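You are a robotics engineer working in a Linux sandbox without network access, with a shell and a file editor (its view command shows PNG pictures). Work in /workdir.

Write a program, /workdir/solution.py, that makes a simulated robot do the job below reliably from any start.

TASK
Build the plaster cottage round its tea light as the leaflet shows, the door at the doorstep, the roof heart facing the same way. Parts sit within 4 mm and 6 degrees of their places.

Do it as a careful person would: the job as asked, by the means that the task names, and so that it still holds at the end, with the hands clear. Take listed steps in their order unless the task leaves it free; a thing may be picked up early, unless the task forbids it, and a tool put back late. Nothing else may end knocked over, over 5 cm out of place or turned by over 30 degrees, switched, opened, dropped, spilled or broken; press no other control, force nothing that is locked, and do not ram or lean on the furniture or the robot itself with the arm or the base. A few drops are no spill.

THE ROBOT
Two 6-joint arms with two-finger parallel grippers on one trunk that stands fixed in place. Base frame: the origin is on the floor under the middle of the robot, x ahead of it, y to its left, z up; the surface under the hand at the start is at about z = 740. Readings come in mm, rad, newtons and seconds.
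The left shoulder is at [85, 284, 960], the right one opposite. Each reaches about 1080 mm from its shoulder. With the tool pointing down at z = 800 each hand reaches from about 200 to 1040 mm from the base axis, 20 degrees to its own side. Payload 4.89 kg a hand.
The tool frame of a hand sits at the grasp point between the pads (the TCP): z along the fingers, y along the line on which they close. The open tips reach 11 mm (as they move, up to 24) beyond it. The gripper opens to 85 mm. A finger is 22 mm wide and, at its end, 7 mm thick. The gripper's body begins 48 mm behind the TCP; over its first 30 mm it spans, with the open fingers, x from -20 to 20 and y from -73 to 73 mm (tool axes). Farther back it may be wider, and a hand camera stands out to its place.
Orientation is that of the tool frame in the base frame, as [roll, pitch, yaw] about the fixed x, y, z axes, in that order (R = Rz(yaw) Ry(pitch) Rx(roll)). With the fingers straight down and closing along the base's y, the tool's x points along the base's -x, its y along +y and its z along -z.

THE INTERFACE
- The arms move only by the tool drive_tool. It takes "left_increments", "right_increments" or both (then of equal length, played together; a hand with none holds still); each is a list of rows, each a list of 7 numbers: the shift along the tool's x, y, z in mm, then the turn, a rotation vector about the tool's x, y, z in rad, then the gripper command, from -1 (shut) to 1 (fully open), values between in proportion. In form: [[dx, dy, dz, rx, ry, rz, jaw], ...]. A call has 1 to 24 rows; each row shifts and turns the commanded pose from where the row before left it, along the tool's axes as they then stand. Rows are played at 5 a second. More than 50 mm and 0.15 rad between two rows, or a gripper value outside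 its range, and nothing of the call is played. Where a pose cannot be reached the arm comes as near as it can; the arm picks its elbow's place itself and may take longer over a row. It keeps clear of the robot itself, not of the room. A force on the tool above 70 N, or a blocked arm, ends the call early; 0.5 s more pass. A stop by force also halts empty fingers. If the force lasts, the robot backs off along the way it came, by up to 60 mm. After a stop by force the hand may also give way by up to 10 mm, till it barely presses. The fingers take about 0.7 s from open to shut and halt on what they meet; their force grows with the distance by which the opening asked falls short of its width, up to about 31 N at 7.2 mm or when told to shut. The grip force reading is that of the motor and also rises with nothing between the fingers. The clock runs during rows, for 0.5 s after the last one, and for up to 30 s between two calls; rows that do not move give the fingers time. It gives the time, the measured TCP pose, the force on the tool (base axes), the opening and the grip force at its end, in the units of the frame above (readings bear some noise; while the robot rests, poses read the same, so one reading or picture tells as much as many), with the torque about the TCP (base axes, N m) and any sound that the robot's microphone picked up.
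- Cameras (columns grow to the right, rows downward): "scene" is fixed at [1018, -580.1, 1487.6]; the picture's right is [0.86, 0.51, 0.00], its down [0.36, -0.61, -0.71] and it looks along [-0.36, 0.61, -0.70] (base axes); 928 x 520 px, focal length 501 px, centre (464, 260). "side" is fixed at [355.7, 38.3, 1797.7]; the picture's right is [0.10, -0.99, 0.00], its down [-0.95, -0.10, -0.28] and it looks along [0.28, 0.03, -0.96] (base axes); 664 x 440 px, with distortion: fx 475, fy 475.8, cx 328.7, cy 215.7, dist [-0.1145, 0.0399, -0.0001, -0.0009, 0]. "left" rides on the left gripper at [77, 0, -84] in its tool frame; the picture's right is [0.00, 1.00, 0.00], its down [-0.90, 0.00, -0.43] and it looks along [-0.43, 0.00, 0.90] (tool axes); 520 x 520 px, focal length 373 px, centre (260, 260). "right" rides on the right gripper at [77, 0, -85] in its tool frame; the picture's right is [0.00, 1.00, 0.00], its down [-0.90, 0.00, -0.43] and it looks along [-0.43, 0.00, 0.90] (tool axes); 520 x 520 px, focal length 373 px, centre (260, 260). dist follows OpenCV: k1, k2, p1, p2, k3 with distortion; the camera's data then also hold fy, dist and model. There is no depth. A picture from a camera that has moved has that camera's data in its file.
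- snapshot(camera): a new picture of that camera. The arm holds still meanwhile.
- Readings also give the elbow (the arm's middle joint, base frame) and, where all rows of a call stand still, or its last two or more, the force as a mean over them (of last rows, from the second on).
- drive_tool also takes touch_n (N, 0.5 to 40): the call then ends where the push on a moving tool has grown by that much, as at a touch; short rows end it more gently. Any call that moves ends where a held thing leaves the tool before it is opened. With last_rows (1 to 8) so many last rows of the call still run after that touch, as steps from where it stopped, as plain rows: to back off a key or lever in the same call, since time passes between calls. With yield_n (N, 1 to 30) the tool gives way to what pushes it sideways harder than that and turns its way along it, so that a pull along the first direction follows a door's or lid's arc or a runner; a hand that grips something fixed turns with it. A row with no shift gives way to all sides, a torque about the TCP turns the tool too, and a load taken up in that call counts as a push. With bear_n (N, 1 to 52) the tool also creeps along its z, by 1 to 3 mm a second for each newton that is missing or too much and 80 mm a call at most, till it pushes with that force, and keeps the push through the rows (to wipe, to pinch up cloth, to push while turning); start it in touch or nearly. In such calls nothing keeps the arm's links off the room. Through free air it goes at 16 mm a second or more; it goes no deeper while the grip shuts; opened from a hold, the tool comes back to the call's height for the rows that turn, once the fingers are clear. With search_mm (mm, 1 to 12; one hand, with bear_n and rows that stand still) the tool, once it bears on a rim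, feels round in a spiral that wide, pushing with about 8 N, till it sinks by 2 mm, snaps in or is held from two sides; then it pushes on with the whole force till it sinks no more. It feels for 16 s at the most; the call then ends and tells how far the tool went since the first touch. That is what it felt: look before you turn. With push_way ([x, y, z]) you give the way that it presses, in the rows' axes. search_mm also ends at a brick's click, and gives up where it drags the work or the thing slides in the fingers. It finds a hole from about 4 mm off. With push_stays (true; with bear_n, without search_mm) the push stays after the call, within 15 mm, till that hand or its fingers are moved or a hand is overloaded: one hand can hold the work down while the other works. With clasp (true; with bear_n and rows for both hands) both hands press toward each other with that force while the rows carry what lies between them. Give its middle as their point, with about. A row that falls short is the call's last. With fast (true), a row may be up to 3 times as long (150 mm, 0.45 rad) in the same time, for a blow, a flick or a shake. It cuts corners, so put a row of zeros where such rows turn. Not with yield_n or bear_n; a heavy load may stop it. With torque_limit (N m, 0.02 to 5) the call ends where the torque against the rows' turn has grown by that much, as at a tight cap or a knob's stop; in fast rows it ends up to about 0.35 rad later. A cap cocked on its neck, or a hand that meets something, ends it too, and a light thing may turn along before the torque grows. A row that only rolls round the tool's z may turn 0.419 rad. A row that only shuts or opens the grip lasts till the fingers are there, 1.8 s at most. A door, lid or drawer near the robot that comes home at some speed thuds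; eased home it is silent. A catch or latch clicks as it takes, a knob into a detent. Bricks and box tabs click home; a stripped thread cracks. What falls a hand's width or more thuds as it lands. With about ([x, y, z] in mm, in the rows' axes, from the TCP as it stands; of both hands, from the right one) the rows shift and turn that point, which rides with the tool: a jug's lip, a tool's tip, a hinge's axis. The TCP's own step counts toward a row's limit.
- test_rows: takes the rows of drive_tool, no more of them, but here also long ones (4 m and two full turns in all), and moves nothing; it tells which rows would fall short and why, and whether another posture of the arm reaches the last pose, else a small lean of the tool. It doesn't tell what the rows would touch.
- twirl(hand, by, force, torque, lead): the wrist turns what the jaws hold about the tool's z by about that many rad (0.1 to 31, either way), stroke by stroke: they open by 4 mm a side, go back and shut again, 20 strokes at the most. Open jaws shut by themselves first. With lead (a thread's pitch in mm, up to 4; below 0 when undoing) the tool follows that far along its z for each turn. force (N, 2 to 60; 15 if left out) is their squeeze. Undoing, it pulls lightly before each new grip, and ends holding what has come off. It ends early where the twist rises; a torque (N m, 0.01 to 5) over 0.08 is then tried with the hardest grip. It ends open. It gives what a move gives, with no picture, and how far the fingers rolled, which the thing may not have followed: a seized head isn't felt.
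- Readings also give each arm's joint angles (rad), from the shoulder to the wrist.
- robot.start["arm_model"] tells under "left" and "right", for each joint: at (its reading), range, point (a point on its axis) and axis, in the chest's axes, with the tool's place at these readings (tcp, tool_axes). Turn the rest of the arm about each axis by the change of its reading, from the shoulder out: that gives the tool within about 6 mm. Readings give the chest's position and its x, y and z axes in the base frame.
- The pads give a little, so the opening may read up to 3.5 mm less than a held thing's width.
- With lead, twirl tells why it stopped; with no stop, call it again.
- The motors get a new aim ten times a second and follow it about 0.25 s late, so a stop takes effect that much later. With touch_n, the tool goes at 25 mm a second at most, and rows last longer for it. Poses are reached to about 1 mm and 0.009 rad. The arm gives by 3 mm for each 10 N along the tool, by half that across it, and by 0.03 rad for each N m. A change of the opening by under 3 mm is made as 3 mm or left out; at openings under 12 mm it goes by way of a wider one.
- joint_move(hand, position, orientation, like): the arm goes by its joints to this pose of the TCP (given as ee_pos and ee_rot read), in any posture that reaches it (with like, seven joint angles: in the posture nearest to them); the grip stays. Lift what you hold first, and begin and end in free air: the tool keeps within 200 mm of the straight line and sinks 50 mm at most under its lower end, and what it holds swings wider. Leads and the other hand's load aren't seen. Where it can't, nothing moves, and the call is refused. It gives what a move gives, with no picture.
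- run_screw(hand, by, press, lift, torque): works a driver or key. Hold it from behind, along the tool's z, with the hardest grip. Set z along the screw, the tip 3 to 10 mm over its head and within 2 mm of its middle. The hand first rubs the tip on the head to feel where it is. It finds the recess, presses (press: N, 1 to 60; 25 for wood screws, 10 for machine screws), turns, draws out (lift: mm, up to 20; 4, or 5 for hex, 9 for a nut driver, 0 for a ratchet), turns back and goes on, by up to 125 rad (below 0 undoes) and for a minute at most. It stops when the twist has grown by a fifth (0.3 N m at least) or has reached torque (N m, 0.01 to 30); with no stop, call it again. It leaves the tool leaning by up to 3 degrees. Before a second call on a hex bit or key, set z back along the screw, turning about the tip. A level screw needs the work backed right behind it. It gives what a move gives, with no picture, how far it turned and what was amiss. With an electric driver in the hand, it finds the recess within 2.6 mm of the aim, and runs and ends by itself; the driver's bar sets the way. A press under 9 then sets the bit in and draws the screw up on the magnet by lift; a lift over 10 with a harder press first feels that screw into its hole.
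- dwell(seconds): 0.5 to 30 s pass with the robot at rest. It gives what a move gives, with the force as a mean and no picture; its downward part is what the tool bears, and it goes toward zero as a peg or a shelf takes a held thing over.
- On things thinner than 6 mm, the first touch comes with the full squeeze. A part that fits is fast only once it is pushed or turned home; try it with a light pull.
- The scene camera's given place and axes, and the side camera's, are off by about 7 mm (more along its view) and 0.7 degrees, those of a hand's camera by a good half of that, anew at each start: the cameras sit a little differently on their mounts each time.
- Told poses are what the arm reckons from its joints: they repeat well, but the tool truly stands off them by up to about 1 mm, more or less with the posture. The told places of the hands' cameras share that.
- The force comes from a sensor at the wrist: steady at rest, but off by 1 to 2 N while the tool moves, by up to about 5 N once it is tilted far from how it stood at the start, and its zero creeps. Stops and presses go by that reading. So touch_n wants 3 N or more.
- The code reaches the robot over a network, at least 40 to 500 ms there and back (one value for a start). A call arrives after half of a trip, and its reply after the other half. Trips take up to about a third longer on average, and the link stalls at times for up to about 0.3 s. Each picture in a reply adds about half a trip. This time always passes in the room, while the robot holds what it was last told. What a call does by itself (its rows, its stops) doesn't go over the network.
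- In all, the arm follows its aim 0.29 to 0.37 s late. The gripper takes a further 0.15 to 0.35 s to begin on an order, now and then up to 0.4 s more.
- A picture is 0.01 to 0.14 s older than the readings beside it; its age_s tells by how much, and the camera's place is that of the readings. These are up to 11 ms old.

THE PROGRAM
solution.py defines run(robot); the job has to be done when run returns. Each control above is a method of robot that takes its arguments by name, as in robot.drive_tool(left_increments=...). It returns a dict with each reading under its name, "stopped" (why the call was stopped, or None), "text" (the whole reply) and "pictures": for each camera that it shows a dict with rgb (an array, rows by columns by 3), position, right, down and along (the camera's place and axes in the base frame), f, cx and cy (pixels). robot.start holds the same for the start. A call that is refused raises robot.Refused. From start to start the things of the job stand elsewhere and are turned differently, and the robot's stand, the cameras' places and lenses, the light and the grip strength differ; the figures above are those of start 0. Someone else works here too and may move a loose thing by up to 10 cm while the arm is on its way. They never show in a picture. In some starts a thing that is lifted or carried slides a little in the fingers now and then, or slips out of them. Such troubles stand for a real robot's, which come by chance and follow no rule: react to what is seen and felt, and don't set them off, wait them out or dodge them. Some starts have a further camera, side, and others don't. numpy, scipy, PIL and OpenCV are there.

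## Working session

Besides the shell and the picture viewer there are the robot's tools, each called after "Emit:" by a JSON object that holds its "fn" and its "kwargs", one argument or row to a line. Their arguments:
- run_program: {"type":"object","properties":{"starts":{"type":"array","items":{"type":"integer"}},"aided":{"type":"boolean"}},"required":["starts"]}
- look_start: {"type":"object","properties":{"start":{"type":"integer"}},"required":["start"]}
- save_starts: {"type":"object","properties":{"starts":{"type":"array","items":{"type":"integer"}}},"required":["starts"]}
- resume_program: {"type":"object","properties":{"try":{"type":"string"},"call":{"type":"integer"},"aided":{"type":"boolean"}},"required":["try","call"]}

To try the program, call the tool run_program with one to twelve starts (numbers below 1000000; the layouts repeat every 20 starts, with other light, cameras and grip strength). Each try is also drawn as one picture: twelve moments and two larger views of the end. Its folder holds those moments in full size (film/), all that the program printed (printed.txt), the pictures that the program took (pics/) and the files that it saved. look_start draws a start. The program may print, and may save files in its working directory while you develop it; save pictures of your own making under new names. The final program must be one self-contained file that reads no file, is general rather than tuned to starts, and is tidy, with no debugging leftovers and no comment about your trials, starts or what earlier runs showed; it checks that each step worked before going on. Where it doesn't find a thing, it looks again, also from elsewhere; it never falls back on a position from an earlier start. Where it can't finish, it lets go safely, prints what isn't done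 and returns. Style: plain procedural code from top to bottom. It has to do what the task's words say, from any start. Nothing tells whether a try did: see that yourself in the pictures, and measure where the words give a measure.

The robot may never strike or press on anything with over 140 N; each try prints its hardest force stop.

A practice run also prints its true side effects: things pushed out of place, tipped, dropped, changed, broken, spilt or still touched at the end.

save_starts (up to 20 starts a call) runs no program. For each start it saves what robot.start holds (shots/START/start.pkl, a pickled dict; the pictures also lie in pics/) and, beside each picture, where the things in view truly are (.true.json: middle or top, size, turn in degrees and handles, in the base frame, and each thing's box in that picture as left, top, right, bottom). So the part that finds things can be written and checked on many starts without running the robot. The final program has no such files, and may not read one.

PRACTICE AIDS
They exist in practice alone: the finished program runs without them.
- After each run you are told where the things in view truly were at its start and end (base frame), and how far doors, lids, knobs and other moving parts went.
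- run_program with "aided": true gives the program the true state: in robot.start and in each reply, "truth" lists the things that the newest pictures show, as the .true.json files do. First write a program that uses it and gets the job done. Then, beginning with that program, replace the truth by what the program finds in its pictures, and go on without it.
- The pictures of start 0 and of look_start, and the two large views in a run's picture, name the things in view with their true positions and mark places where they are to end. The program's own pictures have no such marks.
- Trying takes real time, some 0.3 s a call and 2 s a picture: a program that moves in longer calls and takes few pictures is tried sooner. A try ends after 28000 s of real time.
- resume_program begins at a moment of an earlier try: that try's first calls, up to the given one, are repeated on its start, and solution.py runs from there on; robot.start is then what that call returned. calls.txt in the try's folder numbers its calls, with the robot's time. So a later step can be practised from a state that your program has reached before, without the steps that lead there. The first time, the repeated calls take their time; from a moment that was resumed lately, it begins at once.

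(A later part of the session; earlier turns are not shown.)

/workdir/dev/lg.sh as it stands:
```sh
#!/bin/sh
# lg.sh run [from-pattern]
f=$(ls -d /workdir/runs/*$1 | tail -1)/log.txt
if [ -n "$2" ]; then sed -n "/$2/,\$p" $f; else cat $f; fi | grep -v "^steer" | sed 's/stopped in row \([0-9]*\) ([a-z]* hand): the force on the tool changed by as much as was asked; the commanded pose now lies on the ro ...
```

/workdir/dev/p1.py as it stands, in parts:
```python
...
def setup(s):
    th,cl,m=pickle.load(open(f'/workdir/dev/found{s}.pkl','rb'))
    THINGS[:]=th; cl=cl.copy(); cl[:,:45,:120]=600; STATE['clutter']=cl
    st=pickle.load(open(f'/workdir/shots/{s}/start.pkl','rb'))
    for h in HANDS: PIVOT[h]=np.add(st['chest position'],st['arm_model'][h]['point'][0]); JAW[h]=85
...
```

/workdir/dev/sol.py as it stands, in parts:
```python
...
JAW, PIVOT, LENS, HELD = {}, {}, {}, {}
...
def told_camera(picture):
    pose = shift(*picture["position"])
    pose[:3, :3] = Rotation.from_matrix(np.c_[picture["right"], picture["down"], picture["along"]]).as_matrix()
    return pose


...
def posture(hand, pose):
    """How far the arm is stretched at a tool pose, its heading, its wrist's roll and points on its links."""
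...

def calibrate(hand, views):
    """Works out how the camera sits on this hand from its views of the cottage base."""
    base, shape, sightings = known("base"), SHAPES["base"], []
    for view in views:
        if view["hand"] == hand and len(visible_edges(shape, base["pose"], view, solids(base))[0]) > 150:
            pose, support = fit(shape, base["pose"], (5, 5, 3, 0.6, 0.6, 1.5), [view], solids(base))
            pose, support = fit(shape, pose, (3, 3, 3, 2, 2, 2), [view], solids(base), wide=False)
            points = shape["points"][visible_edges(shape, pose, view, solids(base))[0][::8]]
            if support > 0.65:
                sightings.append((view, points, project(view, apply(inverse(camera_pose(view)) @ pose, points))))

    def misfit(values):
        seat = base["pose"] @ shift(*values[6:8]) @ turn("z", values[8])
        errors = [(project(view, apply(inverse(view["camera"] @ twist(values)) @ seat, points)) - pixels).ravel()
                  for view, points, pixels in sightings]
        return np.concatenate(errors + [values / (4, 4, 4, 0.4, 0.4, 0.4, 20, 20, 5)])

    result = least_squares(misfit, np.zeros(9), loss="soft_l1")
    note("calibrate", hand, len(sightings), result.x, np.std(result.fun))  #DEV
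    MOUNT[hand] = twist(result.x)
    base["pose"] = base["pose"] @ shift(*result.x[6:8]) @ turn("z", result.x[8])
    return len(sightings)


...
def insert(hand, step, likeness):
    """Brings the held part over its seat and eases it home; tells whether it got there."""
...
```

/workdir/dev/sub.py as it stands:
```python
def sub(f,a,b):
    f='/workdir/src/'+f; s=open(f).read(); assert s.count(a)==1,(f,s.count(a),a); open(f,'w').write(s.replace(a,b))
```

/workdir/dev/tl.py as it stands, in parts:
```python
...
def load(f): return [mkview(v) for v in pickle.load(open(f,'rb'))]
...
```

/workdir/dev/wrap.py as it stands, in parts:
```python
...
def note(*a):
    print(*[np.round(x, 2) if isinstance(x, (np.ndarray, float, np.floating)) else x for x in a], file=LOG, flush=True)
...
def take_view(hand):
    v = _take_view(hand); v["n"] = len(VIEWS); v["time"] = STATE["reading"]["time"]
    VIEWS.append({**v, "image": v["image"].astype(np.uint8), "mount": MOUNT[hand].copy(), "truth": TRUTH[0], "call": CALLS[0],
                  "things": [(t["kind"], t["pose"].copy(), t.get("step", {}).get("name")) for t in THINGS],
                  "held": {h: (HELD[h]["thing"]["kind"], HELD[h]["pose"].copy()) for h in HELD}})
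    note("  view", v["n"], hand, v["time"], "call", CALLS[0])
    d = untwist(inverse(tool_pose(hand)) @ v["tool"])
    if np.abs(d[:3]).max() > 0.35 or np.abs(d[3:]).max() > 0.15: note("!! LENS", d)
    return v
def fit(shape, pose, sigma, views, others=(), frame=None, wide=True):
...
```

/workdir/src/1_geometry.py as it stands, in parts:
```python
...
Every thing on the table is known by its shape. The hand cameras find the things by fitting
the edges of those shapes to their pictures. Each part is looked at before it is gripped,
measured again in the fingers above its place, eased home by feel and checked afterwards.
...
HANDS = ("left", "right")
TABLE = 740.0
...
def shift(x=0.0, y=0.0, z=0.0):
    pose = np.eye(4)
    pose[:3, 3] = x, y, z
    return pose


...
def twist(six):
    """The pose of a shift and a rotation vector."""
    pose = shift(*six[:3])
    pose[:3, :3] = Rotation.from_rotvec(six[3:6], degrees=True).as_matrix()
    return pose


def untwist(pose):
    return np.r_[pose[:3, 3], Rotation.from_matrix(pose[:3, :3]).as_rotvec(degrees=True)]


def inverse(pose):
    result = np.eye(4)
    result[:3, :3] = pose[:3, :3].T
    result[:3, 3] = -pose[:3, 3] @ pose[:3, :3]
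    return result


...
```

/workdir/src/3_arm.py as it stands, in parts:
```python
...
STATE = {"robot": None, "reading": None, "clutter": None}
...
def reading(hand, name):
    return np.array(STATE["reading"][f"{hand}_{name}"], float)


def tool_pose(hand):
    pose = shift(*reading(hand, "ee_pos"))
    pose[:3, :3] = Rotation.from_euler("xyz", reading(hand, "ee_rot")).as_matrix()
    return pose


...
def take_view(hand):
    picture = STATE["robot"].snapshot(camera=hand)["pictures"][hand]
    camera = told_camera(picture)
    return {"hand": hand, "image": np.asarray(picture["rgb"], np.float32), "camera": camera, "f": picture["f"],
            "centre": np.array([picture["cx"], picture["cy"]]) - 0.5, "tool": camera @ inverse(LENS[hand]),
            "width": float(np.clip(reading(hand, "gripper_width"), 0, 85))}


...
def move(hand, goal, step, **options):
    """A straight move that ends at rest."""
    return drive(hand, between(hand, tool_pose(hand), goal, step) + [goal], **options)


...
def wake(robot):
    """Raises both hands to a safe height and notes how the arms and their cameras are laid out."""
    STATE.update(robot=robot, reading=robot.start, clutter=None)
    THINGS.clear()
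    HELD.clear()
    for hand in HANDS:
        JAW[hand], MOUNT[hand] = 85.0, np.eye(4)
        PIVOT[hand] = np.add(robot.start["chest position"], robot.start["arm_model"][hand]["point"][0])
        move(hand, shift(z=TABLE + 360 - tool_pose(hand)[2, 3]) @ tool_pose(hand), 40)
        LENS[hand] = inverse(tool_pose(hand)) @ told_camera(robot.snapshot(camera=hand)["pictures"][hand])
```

```bash
cd /workdir; dev/lg.sh 020_start4 "=== heart"; echo; echo ------; dev/lg.sh 020_start5 "=== heart"
```

```text
===== heart wall 330.8
v44 c138 !! LENS [ 0.8 -0.55 0.26 0.05 -0.03 0.06]
pick heart wall left 0.97 [-0.15 -0.4 0. 0. 0. -0.01]
gripped 10.0 19.7 [0.3 0.9 0.7] [ 11.68 0. 85.62 -14.12 0. -179.45]
v45 c142 !! LENS [ 0.93 -0.46 0.21 0.01 -0.04 0.09]
held 0.95 0.96 [-0.82 0.18 0.13 -0.17 -0. -0.13] 10.0
stopped left stopped in row 7 (left hand): the held thing left the tool; the commanded pose is now the measured one [655.2 273.6 875. ] [0.4 0.8 0.5]
way stopped left [620.04 44.95 863.41]
!! insert failed 7.6 [655.2 273.6 875. ]
v46 c150 v47 c152 !! LENS [1.53 0.42 0.01 0.07 0.01 0.02]
v48 c154 v49 c156 v50 c158 !! LENS [-0.49 1.47 -0.07 0. 0.04 -0.01]
v51 c160 !! LENS [-0.72 1. 0.1 0.01 -0.04 0.04]
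v52 c163 v53 c165 !! LENS [ 0. 0.32 0.46 -0.03 -0.03 0.03]
v54 c167 !! LENS [ 0.77 -0.55 0.28 0.1 -0.02 0.12]
v55 c169 v56 c171 !! LENS [ 0.38 1.14 0.46 -0.02 0.01 0.01]
v57 c173 cottage 0.93 [-0.02 0.14 0.08 0. 0. 0.01] 740.12
stock [('base', 664.0, 58.0, 0.57), ('leaflet', 956.0, 137.0, 0.84), ('leaflet', 985.0, -624.0, 0.79), ('rack', 611.0, 323.0, 0.86), ('side wall', 610.0, 398.0, 0.97), ('side wall', 550.0, 2
missing ['heart wall']
v58 c176 v59 c178 !! LENS [1.63 0.43 0.01 0.11 0.03 0. ]
v60 c180 !! LENS [-0.4 0.23 -0.18 0.04 -0.07 -0. ]
v61 c182 v62 c184 !! LENS [-0.75 1.34 -0.15 -0.03 -0.06 0. ]
v63 c186 !! LENS [-0.46 1.06 0.18 0.03 -0.06 -0.01]
v64 c189 !! LENS [ 0.05 -0.36 0.34 0.06 0.01 0.09]
v65 c191 v66 c193 !! LENS [ 0.77 -0.34 0.35 0.07 0.01 0.05]
v67 c195 !! LENS [-0.04 0.17 0.65 0.03 -0.02 0.1 ]
v68 c197 !! LENS [ 0.26 1.24 0.25 -0.08 -0.08 -0.03]
v69 c199 !! LENS [-0.2 -0.1 0.47 0.03 -0.02 0.09]
cottage 0.93 [-0.03 0.28 0.26 0. 0. 0.07] 740.38
stock [('base', 664.0, 58.0, 0.57), ('leaflet', 956.0, 137.0, 0.86), ('leaflet', 986.0, -624.0, 0.84), ('rack', 611.0, 323.0, 0.88), ('side wall', 610.0, 398.0, 0.97), ('side wall', 549.0, 2
missing ['heart wall']
v70 c202 v71 c204 !! LENS [1.31 0.76 0.1 0.06 0.07 0.04]
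v72 c206 v73 c208 v74 c210 !! LENS [-0.41 1.61 -0.05 0.02 0. -0.05]
v75 c212 !! LENS [-0.41 1.18 0.35 -0. -0. 0.05]
v76 c215 !! LENS [ 0.35 -0.37 0.13 -0.02 0.03 0.12]
v77 c217 v78 c219 !! LENS [ 1.08 -0.37 0.3 0. 0.04 0.14]
v79 c221 !! LENS [-0.13 -0.15 0.54 -0.03 -0.05 -0.03]
v80 c223 !! LENS [ 0.87 1.07 0.31 -0.01 0.01 0.03]
v81 c225 !! LENS [-0.36 -0.07 0.32 -0.02 0. 0.11]
cottage 0.93 [ 0.04 -0.2 -0.15 0. 0. -0.1 ] 740.23
stock [('base', 664.0, 58.0, 0.57), ('leaflet', 956.0, 138.0, 0.83), ('leaflet', 985.0, -624.0, 0.8), ('rack', 611.0, 323.0, 0.87), ('side wall', 550.0, 281.0, 0.98), ('side wall', 610.0, 39
missing ['heart wall']
end 578.4

------
===== heart wall 251.4
v31 c107 !! LENS [-1.24 0.5 0.06 -0.05 0.09 -0.06]
pick heart wall left 0.99 [ 0.52 -0.02 0. 0. 0. -0.07]
gripped 10.0 21.5 [-1. 0.9 -0.1] [-11.68 0. 85.62 0. -9. 0. ]
v32 c111 !! LENS [-1.75 0.49 0.31 -0.05 0.1 -0.08]
held 0.84 0.94 SLID [-1.61 0.46 0. -0.16 0.12 0.07] 10.0
v33 c115 !! LENS [-0.62 -1.37 0. -0.11 -0.06 -0.08]
held 0.21 0.22 SLID [-1.53 0.36 0.18 -0.22 0.01 0.05] 10.8
!! insert failed 10.8 [763.4 108.2 864.3]
v34 c119 !! LENS [-1.49 0.41 0.54 -0.03 0.12 0.01]
held 0.14 0.29 SLID [-1.29 1.13 4.4 -0.12 1.16 -0.2 ] 10.3
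v35 c125 v36 c127 !! LENS [-1.73 -0.6 0.35 -0.12 0.05 0.09]
v37 c129 !! LENS [ 0.44 0.3 -0.13 -0.06 -0.04 -0.06]
v38 c131 v39 c133 !! LENS [ 0.82 -1.1 -0.04 -0. -0.02 0.01]
v40 c135 !! LENS [ 1.04 -0.97 0.14 -0.03 -0.04 0.04]
v41 c138 v42 c140 !! LENS [ 0.16 -0.36 0.05 -0. -0.08 -0.05]
v43 c142 !! LENS [-0.82 0.49 0.08 -0.04 0.11 -0.03]
v44 c144 v45 c146 !! LENS [-0.49 -1.18 0.1 -0. -0.03 -0.05]
v46 c148 cottage 0.95 [-0.26 0.17 0.68 0. 0. -0.03] 740.59
stock [('base', 718.0, 98.0, 0.47), ('leaflet', 1020.0, 141.0, 0.86), ('leaflet', 1035.0, -573.0, 0.86), ('rack', 668.0, 327.0, 0.85), ('side wall', 625.0, 388.0, 0.97), ('side wall', 642.0,
missing ['heart wall']
v47 c151 !! LENS [ 0.43 0.15 0.34 -0.09 -0.05 0.11]
v48 c153 !! LENS [-2.08 -0.88 0.17 -0.09 0.05 0.07]
v49 c155 v50 c157 !! LENS [ 0.2 0.39 -0.27 0.01 0.03 0.08]
v51 c159 !! LENS [ 0.42 -1.3 -0.22 -0.14 -0.08 0.09]
v52 c161 !! LENS [ 0.79 -1.02 0.27 -0.06 -0.06 0.02]
v53 c164 !! LENS [-0.03 0.53 -0.01 -0.02 0.02 0.02]
v54 c166 v55 c168 !! LENS [-1.26 0.79 0.15 -0.06 0.11 -0.02]
v56 c170 !! LENS [-0.23 -0.46 -0.16 0.02 -0.05 -0.07]
v57 c172 !! LENS [-0.8 -1.53 0.13 -0.1 -0.09 -0.05]
v58 c174 cottage 0.94 [-0.12 -0.23 0.26 0. 0. -0.04] 740.85
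stock [('base', 718.0, 98.0, 0.47), ('leaflet', 1020.0, 141.0, 0.9), ('leaflet', 1034.0, -572.0, 0.81), ('rack', 668.0, 327.0, 0.87), ('side wall', 625.0, 388.0, 0.98), ('side wall', 642.0, 
missing ['heart wall']
v59 c177 v60 c179 !! LENS [-1.85 -1.58 0.29 -0.14 0.05 0.13]
v61 c181 v62 c183 v63 c185 !! LENS [ 0.59 -1.78 -0.02 -0.15 -0.13 0.06]
v64 c187 !! LENS [ 0.91 -1.25 0.2 -0.1 -0.08 -0.01]
v65 c190 !! LENS [-0.57 0.67 0.06 0.08 0.09 -0.09]
v66 c192 !! LENS [ 0.17 -0.5 -0.25 0.06 -0.06 -0.1 ]
v67 c194 !! LENS [-1.21 0.32 0.14 0. 0.1 -0.06]
v68 c196 v69 c198 !! LENS [-0.96 -1.35 -0.12 -0.12 -0.07 -0.05]
v70 c200 cottage 0.93 [ 0.1 0.2 -0.18 0. 0. 0.04] 740.67
stock [('base', 718.0, 98.0, 0.47), ('leaflet', 1020.0, 141.0, 0.9), ('leaflet', 1034.0, -572.0, 0.88), ('rack', 668.0, 327.0, 0.86), ('side wall', 625.0, 388.0, 0.98), ('side wall', 642.0, 
missing ['heart wall']
end 528.1
```

```bash
cd /workdir; ls runs/020_start1 | head -20; ls runs/020_start1/pics | head -4; head -c 600 runs/020_start1/calls.txt; echo; cat dev/h2.py | head -30; cat dev/note.py
```

```text
calls.txt
film
film.png
log.txt
pics
printed.txt
solution.py
state.pkl
views.pkl
000_left.json
000_left.png
000_right.json
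000_right.png
1 1.7 s drive_tool
2 2.0 s snapshot
3 3.8 s drive_tool
4 4.0 s snapshot
5 7.8 s drive_tool
6 11.4 s drive_tool
7 11.7 s snapshot
8 17.7 s drive_tool
9 18.1 s snapshot
10 24.0 s drive_tool
11 24.3 s snapshot
12 28.6 s drive_tool
13 29.0 s snapshot
14 33.8 s drive_tool
15 34.0 s snapshot
16 38.2 s drive_tool
17 38.5 s snapshot
18 44.2 s drive_tool
19 48.8 s drive_tool
20 49.1 s snapshot
21 53.7 s drive_tool
22 54.0 s snapshot
23 59.5 s drive_tool
24 59.8 s snapshot
25 65.0 s drive_tool
26 65.3 s snapshot
27 70.8 s drive_tool
28 71.2 s snapshot
29 76.7 s drive_tool
30 77.0 s snapshot
31 88.5 s dr
from tl import *
def loadrun(name):
    d=sorted(glob.glob(f'/workdir/runs/*{name}'))[-1]
    V,F=pickle.load(open(d+'/views.pkl','rb'))
    seqs=[]; last=None
    for v in V:
        v['image']=v['image'].astype(np.float32)
        if v['held']:
            if last is None: seqs.append([])
            seqs[-1].append(v)
        last=v['held'] or None
    return V,F,seqs
def others_of(v,kind):
    o=[]; skip=False
    held=v['tool']@v['held'][v['hand']][1]
    loose=[i for i,(k,p,s) in enumerate(v['things']) if k==kind and not s]
    return [(SHAPES[k],p) for i,(k,p,s) in enumerate(v['things']) if i not in loose]
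if __name__=='__main__':
  for name in sys.argv[2:]:
    V,F,seqs=loadrun(name)
    for seq in seqs:
        h=seq[0]['hand']; kind,first=seq[0]['held'][h]; MOUNT[h]=seq[0]['mount']; shape=SHAPES[kind]
        if sys.argv[1]!='all' and sys.argv[1] not in kind: continue
        print(name,kind,h)
        for v in seq:
            o=others_of(v,kind); T=v['tool']; fr=T@shift(z=12)
            a,sa=fit(shape,T@first,(0.7,0.6,0,0.2,0,0.3),[v],o,fr)
            b,sb=fit(shape,a,(3,0,3,0,4,0),[v],o,fr)
            print('  ',v['n'],f'{sa:.2f}',untwist(inverse(T@first)@a),f'{sb-sa:+.2f}',untwist(inverse(T@first)@b)[[0,2,4]])


QUIET = False
def note(*a):
    if not QUIET: print(*[np.round(x, 2) if isinstance(x, (np.ndarray, float, np.floating)) else x for x in a])
```

```bash
cd /workdir; cat > dev/l1.py <<'EOF'
import sys,re,pickle,json; sys.path.insert(0,'dev')
from tl import *
np.set_printoptions(suppress=True,precision=2,linewidth=160)
for s in (1,0):
    d=f'runs/020_start{s}'
    V,F=pickle.load(open(d+'/views.pkl','rb')); st=pickle.load(open(d+'/state.pkl','rb')); LENS_=st[4]
    D={}; n=None
    for l in open(d+'/log.txt'):
        if l.startswith('  view'): n=int(l.split()[1])
        if l.startswith('!! LENS'): D[n]=np.array(l[l.index('[')+1:l.index(']')].split(),float)
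    S=pickle.load(open(f'shots/{s}/start.pkl','rb'))
    for h in HANDS:
        T=shift(*S[h+'_ee_pos']); T[:3,:3]=Rotation.from_euler('xyz',S[h+'_ee_rot']).as_matrix()
        L0=inverse(T)@told_camera(S['pictures'][h])
        print(s,h,'L0',untwist(L0),'later-L0 (tool axes)',untwist(LENS_[h]@inverse(L0)))
        C=[]
        for v in V:
            if v['hand']==h and v['n'] in D:
                tool=v['tool']@inverse(twist(D[v['n']]))
                c=v['camera']; p=tool@L0
                C.append(np.r_[c[:3,3]-p[:3,3],Rotation.from_matrix(c[:3,:3]@p[:3,:3].T).as_rotvec(degrees=True),posture(h,tool)[2] if PIVOT.get(h) is not None else 0,tool[:3,3]])
        C=np.array(C); print('  mean',C.mean(0)[:6],'sd',C.std(0)[:6],len(C))
EOF
OMP_NUM_THREADS=1 python3 dev/l1.py
```

```text
1 left L0 [ 76.07  -0.49 -84.95 -20.02 -20.1   88.34] later-L0 (tool axes) [-0.05 -0.03  0.15  0.02  0.04  0.  ]
  mean [ 0.76 -0.09 -0.1  -0.01 -0.04 -0.05] sd [0.57 0.59 0.15 0.08 0.09 0.04] 39
1 right L0 [ 76.    -1.1  -84.3  -20.03 -20.06  88.42] later-L0 (tool axes) [ 0.12  0.06 -0.18  0.01  0.01  0.02]
  mean [-0.04 -1.43  0.11 -0.07 -0.04  0.01] sd [0.78 0.93 0.14 0.05 0.05 0.03] 29
0 left L0 [ 77.4   -0.82 -85.   -20.07 -20.04  88.42] later-L0 (tool axes) [ 0.21  0.23  0.21 -0.01  0.12 -0.01]
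  mean [-0.31 -0.69  0.06  0.1  -0.02  0.01] sd [0.68 0.63 0.23 0.07 0.06 0.04] 36
0 right L0 [ 78.1   -0.47 -84.4  -20.1  -19.94  88.39] later-L0 (tool axes) [ 0.33 -0.1   0.13 -0.01  0.02  0.01]
  mean [-0.6  -0.03  0.33  0.03 -0.02 -0.05] sd [0.8  0.73 0.32 0.07 0.07 0.04] 36
```

```bash
cd /workdir; cat > dev/l1.py <<'EOF'
import sys,re,pickle,json; sys.path.insert(0,'dev')
from tl import *
np.set_printoptions(suppress=True,precision=2,linewidth=160)
for s in (0,1,2,3,10,11,12,13):
    d=f'runs/020_start{s}'
    V,F=pickle.load(open(d+'/views.pkl','rb')); st=pickle.load(open(d+'/state.pkl','rb')); LENS_=st[4]
    D={}; n=None; cal=[]
    for l in open(d+'/log.txt'):
        if l.startswith('  view'): n=int(l.split()[1])
        if l.startswith('!! LENS'): D[n]=np.array(l[l.index('[')+1:l.index(']')].split(),float)
        if l.startswith('calibrate'): cal.append(np.array(l[l.index('[')+1:l.index(']')].split(),float))
    cs={}
    for h in HANDS:
        P=[(v['tool']@inverse(twist(D[v['n']])),v['camera']) for v in V if v['hand']==h and v['n'] in D]
        def res(x):
            r=[]
            for t,c in P:
                T=shift(*(t[:3,3]+x[:3]))@twist([0,0,0,*x[3:6]])@shift(*-t[:3,3])@t
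                r.append(untwist(inverse(T)@c@inverse(twist(x[6:])@LENS_[h]))*(1,1,1,5,5,5))
            return np.r_[np.ravel(r),x[:6]*0.1]
        R=least_squares(res,np.zeros(12)); cs[h]=R.x[:3]
        print(s,h[0],R.x[:6],'L',(twist(R.x[6:])@LENS_[h])[:3,3],'sd',R.fun[:-6].reshape(-1,6).std(0)/(1,1,1,5,5,5))
    B=[p for k,p,_ in V[20]['things'] if k=='base'][0]
    print('    right-left base',B[:2,:2]@(cal[2][6:8]+cal[3][6:8]),' c_r-c_l',(cs['right']-cs['left'])[:2])
EOF
OMP_NUM_THREADS=1 python3 dev/l1.py
```

```text
0 l [-0.61 -0.59  0.3   0.08 -0.04 -0.03] L [ 76.89  -0.08 -84.67] sd [0.17 0.19 0.19 0.03 0.04 0.04]
0 r [-1.22 -0.33 -0.2   0.09 -0.05 -0.04] L [ 76.76  -0.01 -84.76] sd [0.15 0.21 0.18 0.04 0.03 0.03]
    right-left base [-1.3   0.38]  c_r-c_l [-0.62  0.26]
1 l [ 0.91 -0.5   0.18 -0.05 -0.05 -0.06] L [ 76.81  -0.1  -84.79] sd [0.18 0.13 0.14 0.04 0.04 0.04]
1 r [ 0.73 -1.14 -0.1  -0.03 -0.04 -0.02] L [ 76.89  -0.02 -84.52] sd [0.15 0.16 0.12 0.04 0.04 0.03]
    right-left base [ 0.87 -0.97]  c_r-c_l [-0.18 -0.63]
2 l [0.64 0.62 0.32 0.   0.02 0.03] L [ 76.91   0.05 -84.64] sd [0.17 0.17 0.16 0.03 0.03 0.05]
2 r [ 1.18  0.27 -0.17 -0.01  0.01 -0.04] L [ 76.79  -0.06 -84.67] sd [0.17 0.18 0.16 0.03 0.04 0.06]
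    right-left base [ 0.94 -0.8 ]  c_r-c_l [ 0.54 -0.36]
3 l [ 0.03  0.76  0.37 -0.06 -0.03  0.02] L [ 76.91  -0.04 -84.57] sd [0.15 0.14 0.18 0.03 0.03 0.04]
3 r [ 0.67  0.92 -0.39 -0.06 -0.03 -0.05] L [ 77.02  -0.04 -84.75] sd [0.14 0.12 0.18 0.03 0.03 0.03]
    right-left base [ 0.24 -0.19]  c_r-c_l [0.64 0.16]
10 l [ 0.83 -0.33  0.71  0.14  0.01  0.14] L [ 76.88   0.29 -84.25] sd [0.12 0.15 0.26 0.04 0.04 0.04]
10 r [ 0.81 -0.94 -0.37  0.14  0.02  0.11] L [ 76.85   0.21 -84.89] sd [0.12 0.13 0.19 0.04 0.03 0.03]
    right-left base [-0.42 -0.17]  c_r-c_l [-0.02 -0.61]
11 l [-0.42  0.93  0.21 -0.01  0.01  0.06] L [ 76.84   0.08 -84.77] sd [0.14 0.16 0.17 0.03 0.04 0.03]
11 r [ 0.12  1.4  -0.12  0.01 -0.01  0.03] L [ 76.86   0.08 -84.51] sd [0.13 0.2  0.13 0.03 0.02 0.04]
    right-left base [0.35 0.5 ]  c_r-c_l [0.55 0.47]
12 l [ 0.89  0.03  0.46 -0.08 -0.06 -0.09] L [ 76.8   -0.09 -84.57] sd [0.14 0.19 0.2  0.03 0.04 0.03]
12 r [ 1.15 -0.53 -0.18 -0.08 -0.07  0.03] L [ 76.85   0.02 -84.6 ] sd [0.14 0.16 0.2  0.05 0.04 0.04]
    right-left base [ 0.81 -0.73]  c_r-c_l [ 0.26 -0.56]
13 l [ 0.4  -0.47  0.13  0.01  0.02 -0.  ] L [ 76.86  -0.01 -84.66] sd [0.17 0.12 0.17 0.04 0.04 0.04]
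13 r [ 0.18 -0.91 -0.22  0.03  0.03  0.01] L [ 76.84   0.11 -84.68] sd [0.19 0.18 0.16 0.03 0.04 0.04]
    right-left base [-0.17  0.3 ]  c_r-c_l [-0.22 -0.44]
```

```bash
cd /workdir/dev; python3 - <<'EOF'
from sub import sub
sub('3_arm.py','''    picture = STATE["robot"].snapshot(camera=hand)["pictures"][hand]
    camera = told_camera(picture)
    return {"hand": hand, "image": np.asarray(picture["rgb"], np.float32), "camera": camera, "f": picture["f"],
            "centre": np.array([picture["cx"], picture["cy"]]) - 0.5, "tool": camera @ inverse(LENS[hand]),
            "width": float(np.clip(reading(hand, "gripper_width"), 0, 85))}''','''    picture = STATE["robot"].snapshot(camera=hand)["pictures"][hand]
    return {"hand": hand, "image": np.asarray(picture["rgb"], np.float32), "f": picture["f"],
            "centre": np.array([picture["cx"], picture["cy"]]) - 0.5, "tool": tool_pose(hand),
            "camera": tool_pose(hand) @ LENS[hand], "width": float(np.clip(reading(hand, "gripper_width"), 0, 85))}''')
sub('3_arm.py','''        move(hand, shift(z=TABLE + 360 - tool_pose(hand)[2, 3]) @ tool_pose(hand), 40)
        LENS[hand] = inverse(tool_pose(hand)) @ told_camera(robot.snapshot(camera=hand)["pictures"][hand])
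''','''        LENS[hand] = inverse(tool_pose(hand)) @ told_camera(robot.start["pictures"][hand])
        move(hand, shift(z=TABLE + 360 - tool_pose(hand)[2, 3]) @ tool_pose(hand), 40)
''')
s=open('wrap.py').read()
s=s.replace('''    d = untwist(inverse(tool_pose(hand)) @ v["tool"])
    if np.abs(d[:3]).max() > 0.35 or np.abs(d[3:]).max() > 0.15: note("!! LENS", d)
''','')
open('wrap.py','w').write(s)
s=open('lg.sh').read().replace('grep -v "^steer"','grep -v -e "^steer" -e LENS')
open('lg.sh','w').write(s)
EOF
cd ..; dev/lg.sh 020_start8 "=== first side" | cut -c1-150 | head -50; echo -----; dev/lg.sh 020_start9 "=== second side" | cut -c1-150 | head -40; cat dev/v.py | head -20
```

```text
===== first side wall 286.7
v37 c139 pick side wall left 0.97 [-0.12 0.34 0. 0. 0. -0.5 ]
gripped 9.9 5.2 [-0.1 0. 0.1] [ -0. 0. 66.75 -0. -0. -180. ]
v38 c143 held 0.83 0.86 [-0.35 -0.78 0. -0.01 0. -0. ] 9.9
v39 c146 held 0.81 0.82 [-0.81 -0.96 0. -0.13 -0. 0.05] 9.9
cottage 0.89 [ 0.2 0.08 0.16 0. 0. -0.02] 740.6
v40 c148 held 0.75 0.7 [-0.88 -1. 0. -0.2 0. 0.07] 9.9
cottage 0.88 [-0.1 0.16 0.1 0. 0. -0.01] 740.71
lowered (0, 0) -4.11 [-0.2 -0.2 -0.7] [0.03 0. 0. ] [-0.49 -0.13 60.89 -0.11 -0.29 0.05]
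v41 c154 cottage 0.7 [ 0.03 -0.05 -0.17 0. 0. 0.11] 740.54
stopped left touch 6 [660.5 45.2 818.8] [ 0.6 -0.4 0.2]
lowered (0, 0) -0.63 [ 0.6 -0.4 0.2] [0. 0.04 0. ] [-0.26 -0.14 -0.63 0. 0.29 -0.06]
v42 c162 cottage 0.87 [-0.19 0.11 0.21 0. 0. 0.06] 740.75
inspect first side wall 0.92 [ 0.79 -0.3 0. 0. 0. -0.31]
===== second side wall 330.5
v43 c164 pick side wall left 0.98 [-0.08 0.22 0. 0. 0. -0.4 ]
gripped 9.9 3.9 [0. 0. 0.2] [ -0. 0. 66.75 -0. -0. -180. ]
v44 c168 held 0.74 0.85 SLID [-3.33 -0.56 -1.15 -0.01 1.03 -0.43] 9.9
v45 c171 held 0.79 0.83 SLID [-1.38 -0.75 -0.04 0.02 0.14 -0.19] 9.9
cottage 0.79 [-0.06 -0. -0.21 0. 0. -0.01] 740.54
v46 c173 held 0.87 0.84 SLID [-1.26 -0.86 0.21 0.02 0.21 -0.01] 9.9
cottage 0.81 [-0.07 -0.03 -0.01 0. 0. 0.08] 740.53
lowered (0, 0) -5.02 [ 0.5 -0.7 -0.3] [0.09 0.09 0. ] [ 0.02 -0.38 59.98 -0.3 -0.31 -0.16]
v47 c184 cottage 0.49 [ 0.09 -0.2 0.09 0. 0. -0.25] 740.63
!! insert failed 9.9 [590.8 5.8 830.5]
v48 c187 held 0.57 0.76 SLID [ 0.02 -0.99 0.09 -0.16 -1.85 -0.32] 9.9
v49 c189 held 0.96 0.96 SLID [ 0.1 -1.1 0.16 -0.27 -1.85 -0.4 ] 9.9
stopped left touch 7 [559.1 343.4 814. ] [ 0. 0.1 -0.5]
lowered (0, 0) -0.51 [ 0. 0.1 -0.5] [-0.04 0.03 -0.01] [-0.19 -0.48 -0.51 -0.24 0.21 -0.35]
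v50 c199 v51 c201 v52 c203 v53 c205 v54 c207 v55 c209 v56 c212 v57 c214 v58 c216 v59 c218 v60 c220 v61 c222 cottage 0.75 [ 0.46 -0.08 -0.18 0. 0. -0.1
stock [('base', 627.0, 25.0, 0.45), ('leaflet', 986.0, 78.0, 0.82), ('leaflet', 985.0, -623.0, 0.77), ('rack', 615.0, 292.0, 0.89), ('side wall', 560.
missing []
v62 c224 pick side wall left 0.98 [-0.24 0.09 0. 0. 0. -0.23]
gripped 9.9 2.6 [ 0.2 -0.3 0.4] [-0. 0. 66.75 0. -0. 0. ]
v63 c228 held 0.8 0.89 SLID [ 0.81 0.84 0.55 -0.05 0.23 -0.09] 9.9
v64 c231 held 0.81 0.82 SLID [ 1.31 0.82 0.24 -0.04 -0.09 -0.07] 9.9
cottage 0.58 [-0.41 0.11 0.34 0. 0. -0.17] 740.69
v65 c233 held 0.84 0.85 SLID [ 1.44 0.89 0.12 -0.01 -0.17 -0.12] 9.9
cottage 0.58 [-0.07 -0.03 -0.03 0. 0. 0.14] 740.66
lowered (0, 0) -4.35 [-0.1 -0.3 -0.7] [0.03 0.01 0.01] [-1.05 0.12 60.65 -0.1 0.23 -0.03]
v66 c238 cottage 0.49 [ 0.33 -0.1 -0.27 0. 0. -0.03] 740.4
!! insert failed 9.9 [590.7 4.5 830.9]
v67 c241 held 0.94 0.93 SLID [ 1.4 0.93 0.16 0.07 -0.17 -0.08] 9.9
v68 c243 held 0.94 0.94 SLID [ 1.38 0.97 0.17 0.12 -0.06 -0.14] 9.9
stopped left touch 7 [558.4 343.4 814.4] [-0.4 -0.3 -1. ]
lowered (0, 0) -0.14 [-0.4 -0.3 -1. ] [ 0.02 -0.04 -0.01] [-0.27 -0.56 -0.14 0.14 0.17 -0.07]
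v69 c259 v70 c261 v71 c263 v72 c265 v73 c267 v74 c269 v75 c272 v76 c274 v77 c276 v78 c278 v79 c280 v80 c282 cottage 0.74 [ 0.68 -0.22 -0.4 0. 0. -0.01
stock [('base', 627.0, 25.0, 0.45), ('leaflet', 984.0, -623.0, 0.82), ('leaflet', 987.0, 77.0, 0.8), ('rack', 615.0, 292.0, 0.89), ('side wall', 559.0
missing []
v81 c284 pick side wall left 0.98 [-0.09 0.18 0. 0. 0. -0.58]
-----
===== second side wall 334.1
v44 c168 pick side wall left 1.0 [-0.03 0.04 0. 0. 0. 0.04]
gripped 10.0 17.3 [-1.7 -0.1 0.5] [ -0. 0. 66.75 -0. -0. -180. ]
v45 c173 held 0.96 0.98 [ 0.18 -0.71 -0. -0.01 -0. -0.17] 10.0
stopped left stopped in row 6 (left hand): the held thing left the tool; the commanded pose is now the measured one [579.5 376.8 850. ] [-0.5 -0.3 0.1
!! insert failed 7.3 [579.5 376.8 850. ]
v46 c180 v47 c182 v48 c184 v49 c186 v50 c188 v51 c190 v52 c193 v53 c195 v54 c197 v55 c199 v56 c201 v57 c203 cottage 0.91 [-0.89 -0.29 0.04 0. 0. 0.16]
stock [('base', 587.0, 14.0, 0.74), ('leaflet', 984.0, 96.0, 0.83), ('leaflet', 987.0, -621.0, 0.82), ('rack', 625.0, 319.0, 0.9), ('side wall', 581.0
missing []
v58 c205 pick side wall left 0.79 [ 3.11 0.3 0. 0. 0. -0.98]
gripped 10.0 16.4 [-0.9 -0.2 0.5] [ -0. 0. 66.75 -0. -0. -180. ]
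v59 c209 held 0.52 0.57 [-0. -0.77 0. 0.01 -0. -0.13] 10.0
v60 c212 held 0.51 0.54 [ 0.06 -0.77 0. -0. -0. -0.21] 10.0
!! insert failed 10.0 [618.1 35.4 909.5]
v61 c215 held 0.43 0.48 [ 0.15 -0.75 0. -0.02 -0. -0.28] 10.0
v62 c221 v63 c223 v64 c225 v65 c227 v66 c229 v67 c231 v68 c234 v69 c236 v70 c238 v71 c240 v72 c242 v73 c244 cottage 0.91 [-0.3 -0.12 0.25 0. 0. -0.02]
stock [('base', 587.0, 14.0, 0.74), ('leaflet', 987.0, -621.0, 0.86), ('leaflet', 985.0, 96.0, 0.84), ('rack', 625.0, 319.0, 0.92), ('side wall', 579.
missing []
v74 c246 pick side wall left 0.82 [-0.44 0.23 0. 0. 0. 0.14]
gripped 10.0 16.5 [-0.7 -0.2 0.2] [ -0. 0. 66.75 -0. -0. -180. ]
v75 c251 held 0.38 0.61 SLID [ 0.94 -0.6 -1.79 0.07 -1.07 0.01] 10.0
v76 c255 held 0.36 0.41 SLID [ 5.71 -0.58 -3.9 0.04 -3.41 -0.09] 10.0
!! insert failed 10.0 [621.9 37.6 913.1]
v77 c259 held 0.57 0.61 SLID [ 1.47 -0.63 -1.11 0.08 0.3 0.12] 10.0
v78 c261 held 0.53 0.62 SLID [-3.69 -0.8 -0.59 0.09 7.46 0.22] 10.0
stopped left touch 10 [580.5 384.3 823.8] [-0.7 0.4 1.1]
lowered (0, 0) 8.29 [-0.7 0.4 1.1] [-0.01 -0.14 0.01] [-0.23 0.67 8.29 -0.36 -0.04 0.45]
v79 c273 held 0.58 0.6 SLID [-4.42 -0.76 -1.09 0.09 7.87 0.31] 10.0
stopped left touch 3 [579.9 383.5 822.5] [-0.8 -0.1 -0.7]
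lowered (0, 0) -0.98 [ 0. -0.9 4.2] [ 0.09 -0.02 0. ] [-0.15 0.36 -0.98 -0.14 0.08 0.06]
v80 c284 v81 c286 v82 c288 v83 c290 v84 c292 v85 c294 v86 c297 v87 c299 v88 c301 v89 c303 v90 c305 v91 c307 cottage 0.89 [ 0.38 0.04 0. 0. 0. -0.05] 7
stock [('base', 587.0, 14.0, 0.74), ('leaflet', 984.0, 96.0, 0.84), ('leaflet', 987.0, -621.0, 0.81), ('rack', 626.0, 319.0, 0.91), ('side wall', 582.
missing []
end 677.6
"""v.py run_start n n n : overlays of fits on views"""
import sys,pickle,glob,numpy as np,cv2
d=sorted(glob.glob(f'/workdir/runs/*{sys.argv[1]}'))[-1]
V,F=pickle.load(open(d+'/views.pkl','rb'))
ns=[]
for a in sys.argv[2:]:
    ns+= list(range(int(a.split('-')[0]),int(a.split('-')[1])+1)) if '-' in a else [int(a)]
S=780 if len(ns)<=4 else 520 if len(ns)<=12 else 390
ims=[]
for n in ns:
    im=cv2.resize(V[n]['image'],(S,S),interpolation=cv2.INTER_CUBIC); s=S/520; t=str(n)
    last={f[1]:f for f in F if f[0]==n}
    for k,f in enumerate(last.values()):
        for q in f[5]: cv2.circle(im,tuple(np.rint(((q+.5)*s-.5)*8).astype(int)),7,[(255,0,0),(0,0,255),(255,160,0)][k%3],-1,cv2.LINE_AA,3)
        t+=f' {f[1]} {f[2]:.2f}'
    cv2.putText(im,t,(4,16),0,0.5,(255,255,0),1); ims.append(im)
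cols=min(len(ims),2 if len(ns)<=4 else 3 if len(ns)<=9 else 4 if len(ns)<=12 else 5)
W=np.zeros((S*((len(ims)+cols-1)//cols),S*cols,3),np.uint8)
for k,i in enumerate(ims): W[k//cols*S:k//cols*S+S,k%cols*S:k%cols*S+S]=i
cv2.imwrite('/workdir/dev/m.png',W[...,::-1])
```

```bash
cd /workdir; cat > dev/mv2.py <<'EOF'
"""mv2.py run:n run:n ... montage of views (plain) with optional overlay (suffix o)"""
import sys,pickle,glob,numpy as np,cv2
ims=[];cache={}
for a in sys.argv[1:]:
    r,ns=a.split(':')
    if r not in cache: cache[r]=pickle.load(open(sorted(glob.glob(f'/workdir/runs/*{r}'))[-1]+'/views.pkl','rb'))
    V,F=cache[r]
    for n in ns.split(','):
        o=n.endswith('o'); n=int(n.rstrip('o')); im=V[n]['image'].copy(); t=f'{r} v{n}'
        if o:
            for k,f in enumerate({f[1]:f for f in F if f[0]==n}.values()):
                for q in f[5]: cv2.circle(im,tuple(np.rint(q*8).astype(int)),5,[(255,0,0),(0,0,255),(255,160,0)][k%3],-1,cv2.LINE_AA,3)
                t+=f' {f[1]} {f[2]:.2f}'
        cv2.putText(im,t,(4,16),0,0.45,(255,255,0),1); ims.append(im)
S=520; cols=min(len(ims),3)
W=np.zeros((S*((len(ims)+cols-1)//cols),S*cols,3),np.uint8)
for k,i in enumerate(ims): W[k//cols*S:k//cols*S+S,k%cols*S:k%cols*S+S]=i
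cv2.imwrite('/workdir/dev/m.png',W[...,::-1])
EOF
python3 dev/mv2.py 020_start5:32,33,34 020_start9:58o,59o,60o; dev/lg.sh 020_start8 | grep -E "^gripped" | cut -c1-30 | tr '\n' ';'
```

```text
gripped 38.0 5.1 [-0.1 -0.4 0.;gripped 9.9 5.1 [-0.5 -0.2 -0.;gripped 9.9 6.4 [-0.7 -0.3 0. ;gripped 9.9 5.2 [-0.1 0. 0.1] ;gripped 9.9 3.9 [0. 0. 0.2] [ ;gripped 9.9 2.6 [ 0.2 -0.3 0.4;gripped 9.9 4.6 [-0.7 -0.5 -0.;
```

View /workdir/dev/m.png

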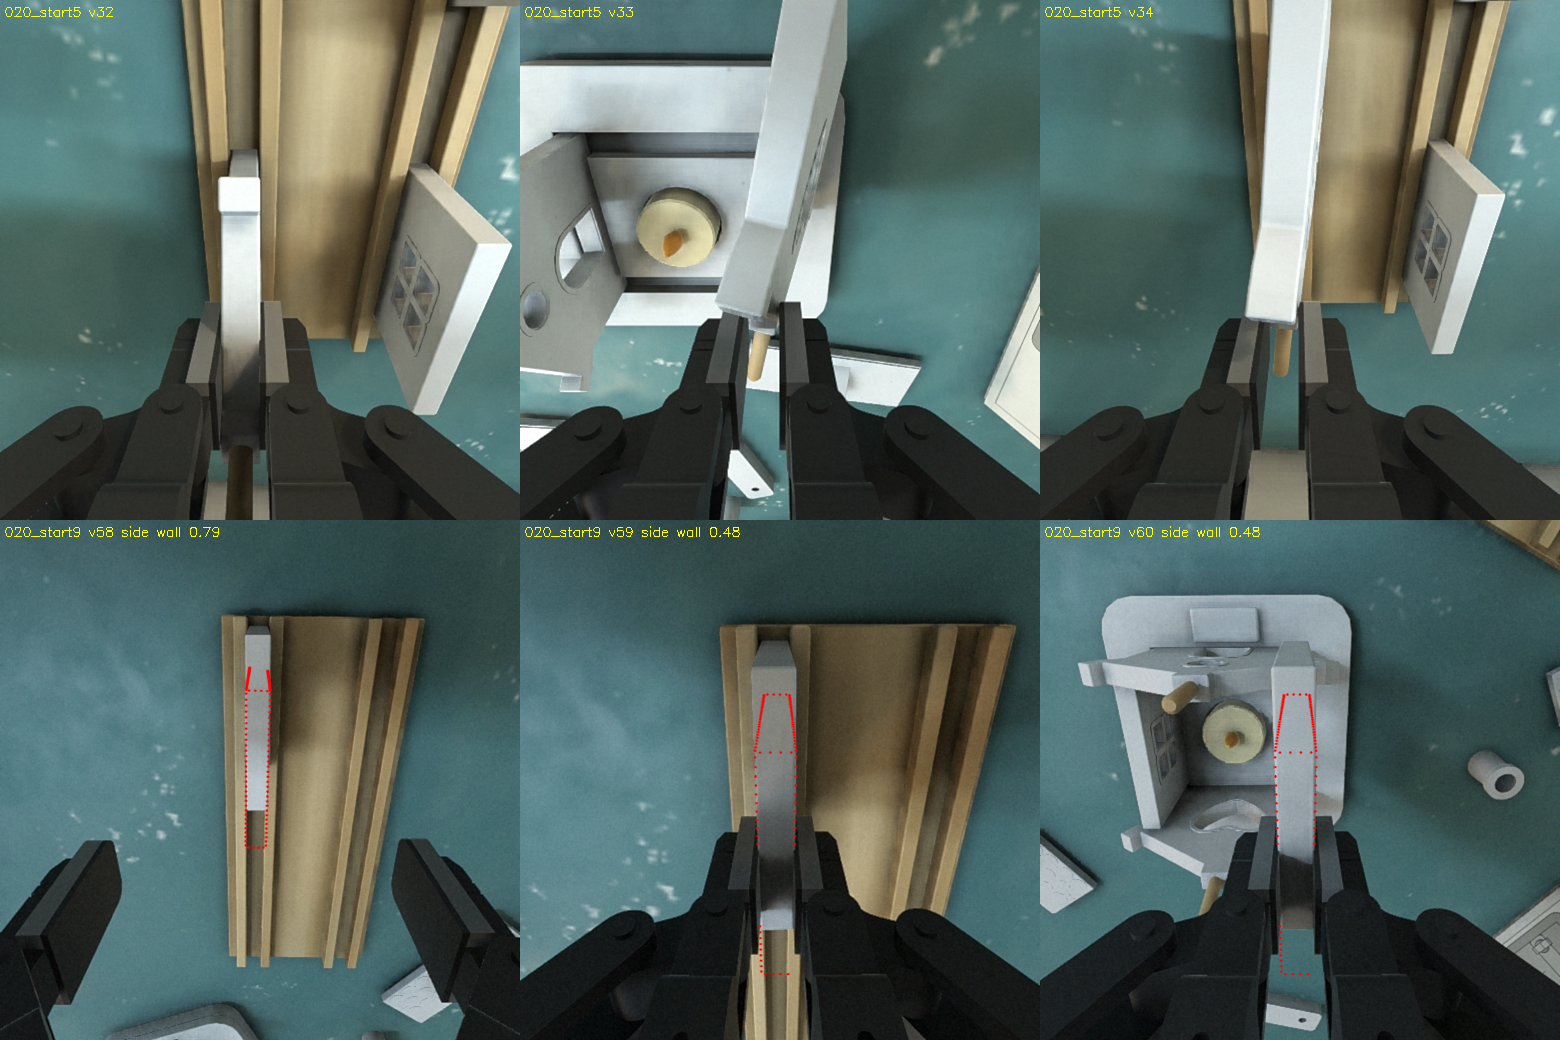

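```bash
cd /workdir; python3 dev/mv2.py 020_start8:41o,42o,45o,46o,47o,47
```

```text
(no output)
```

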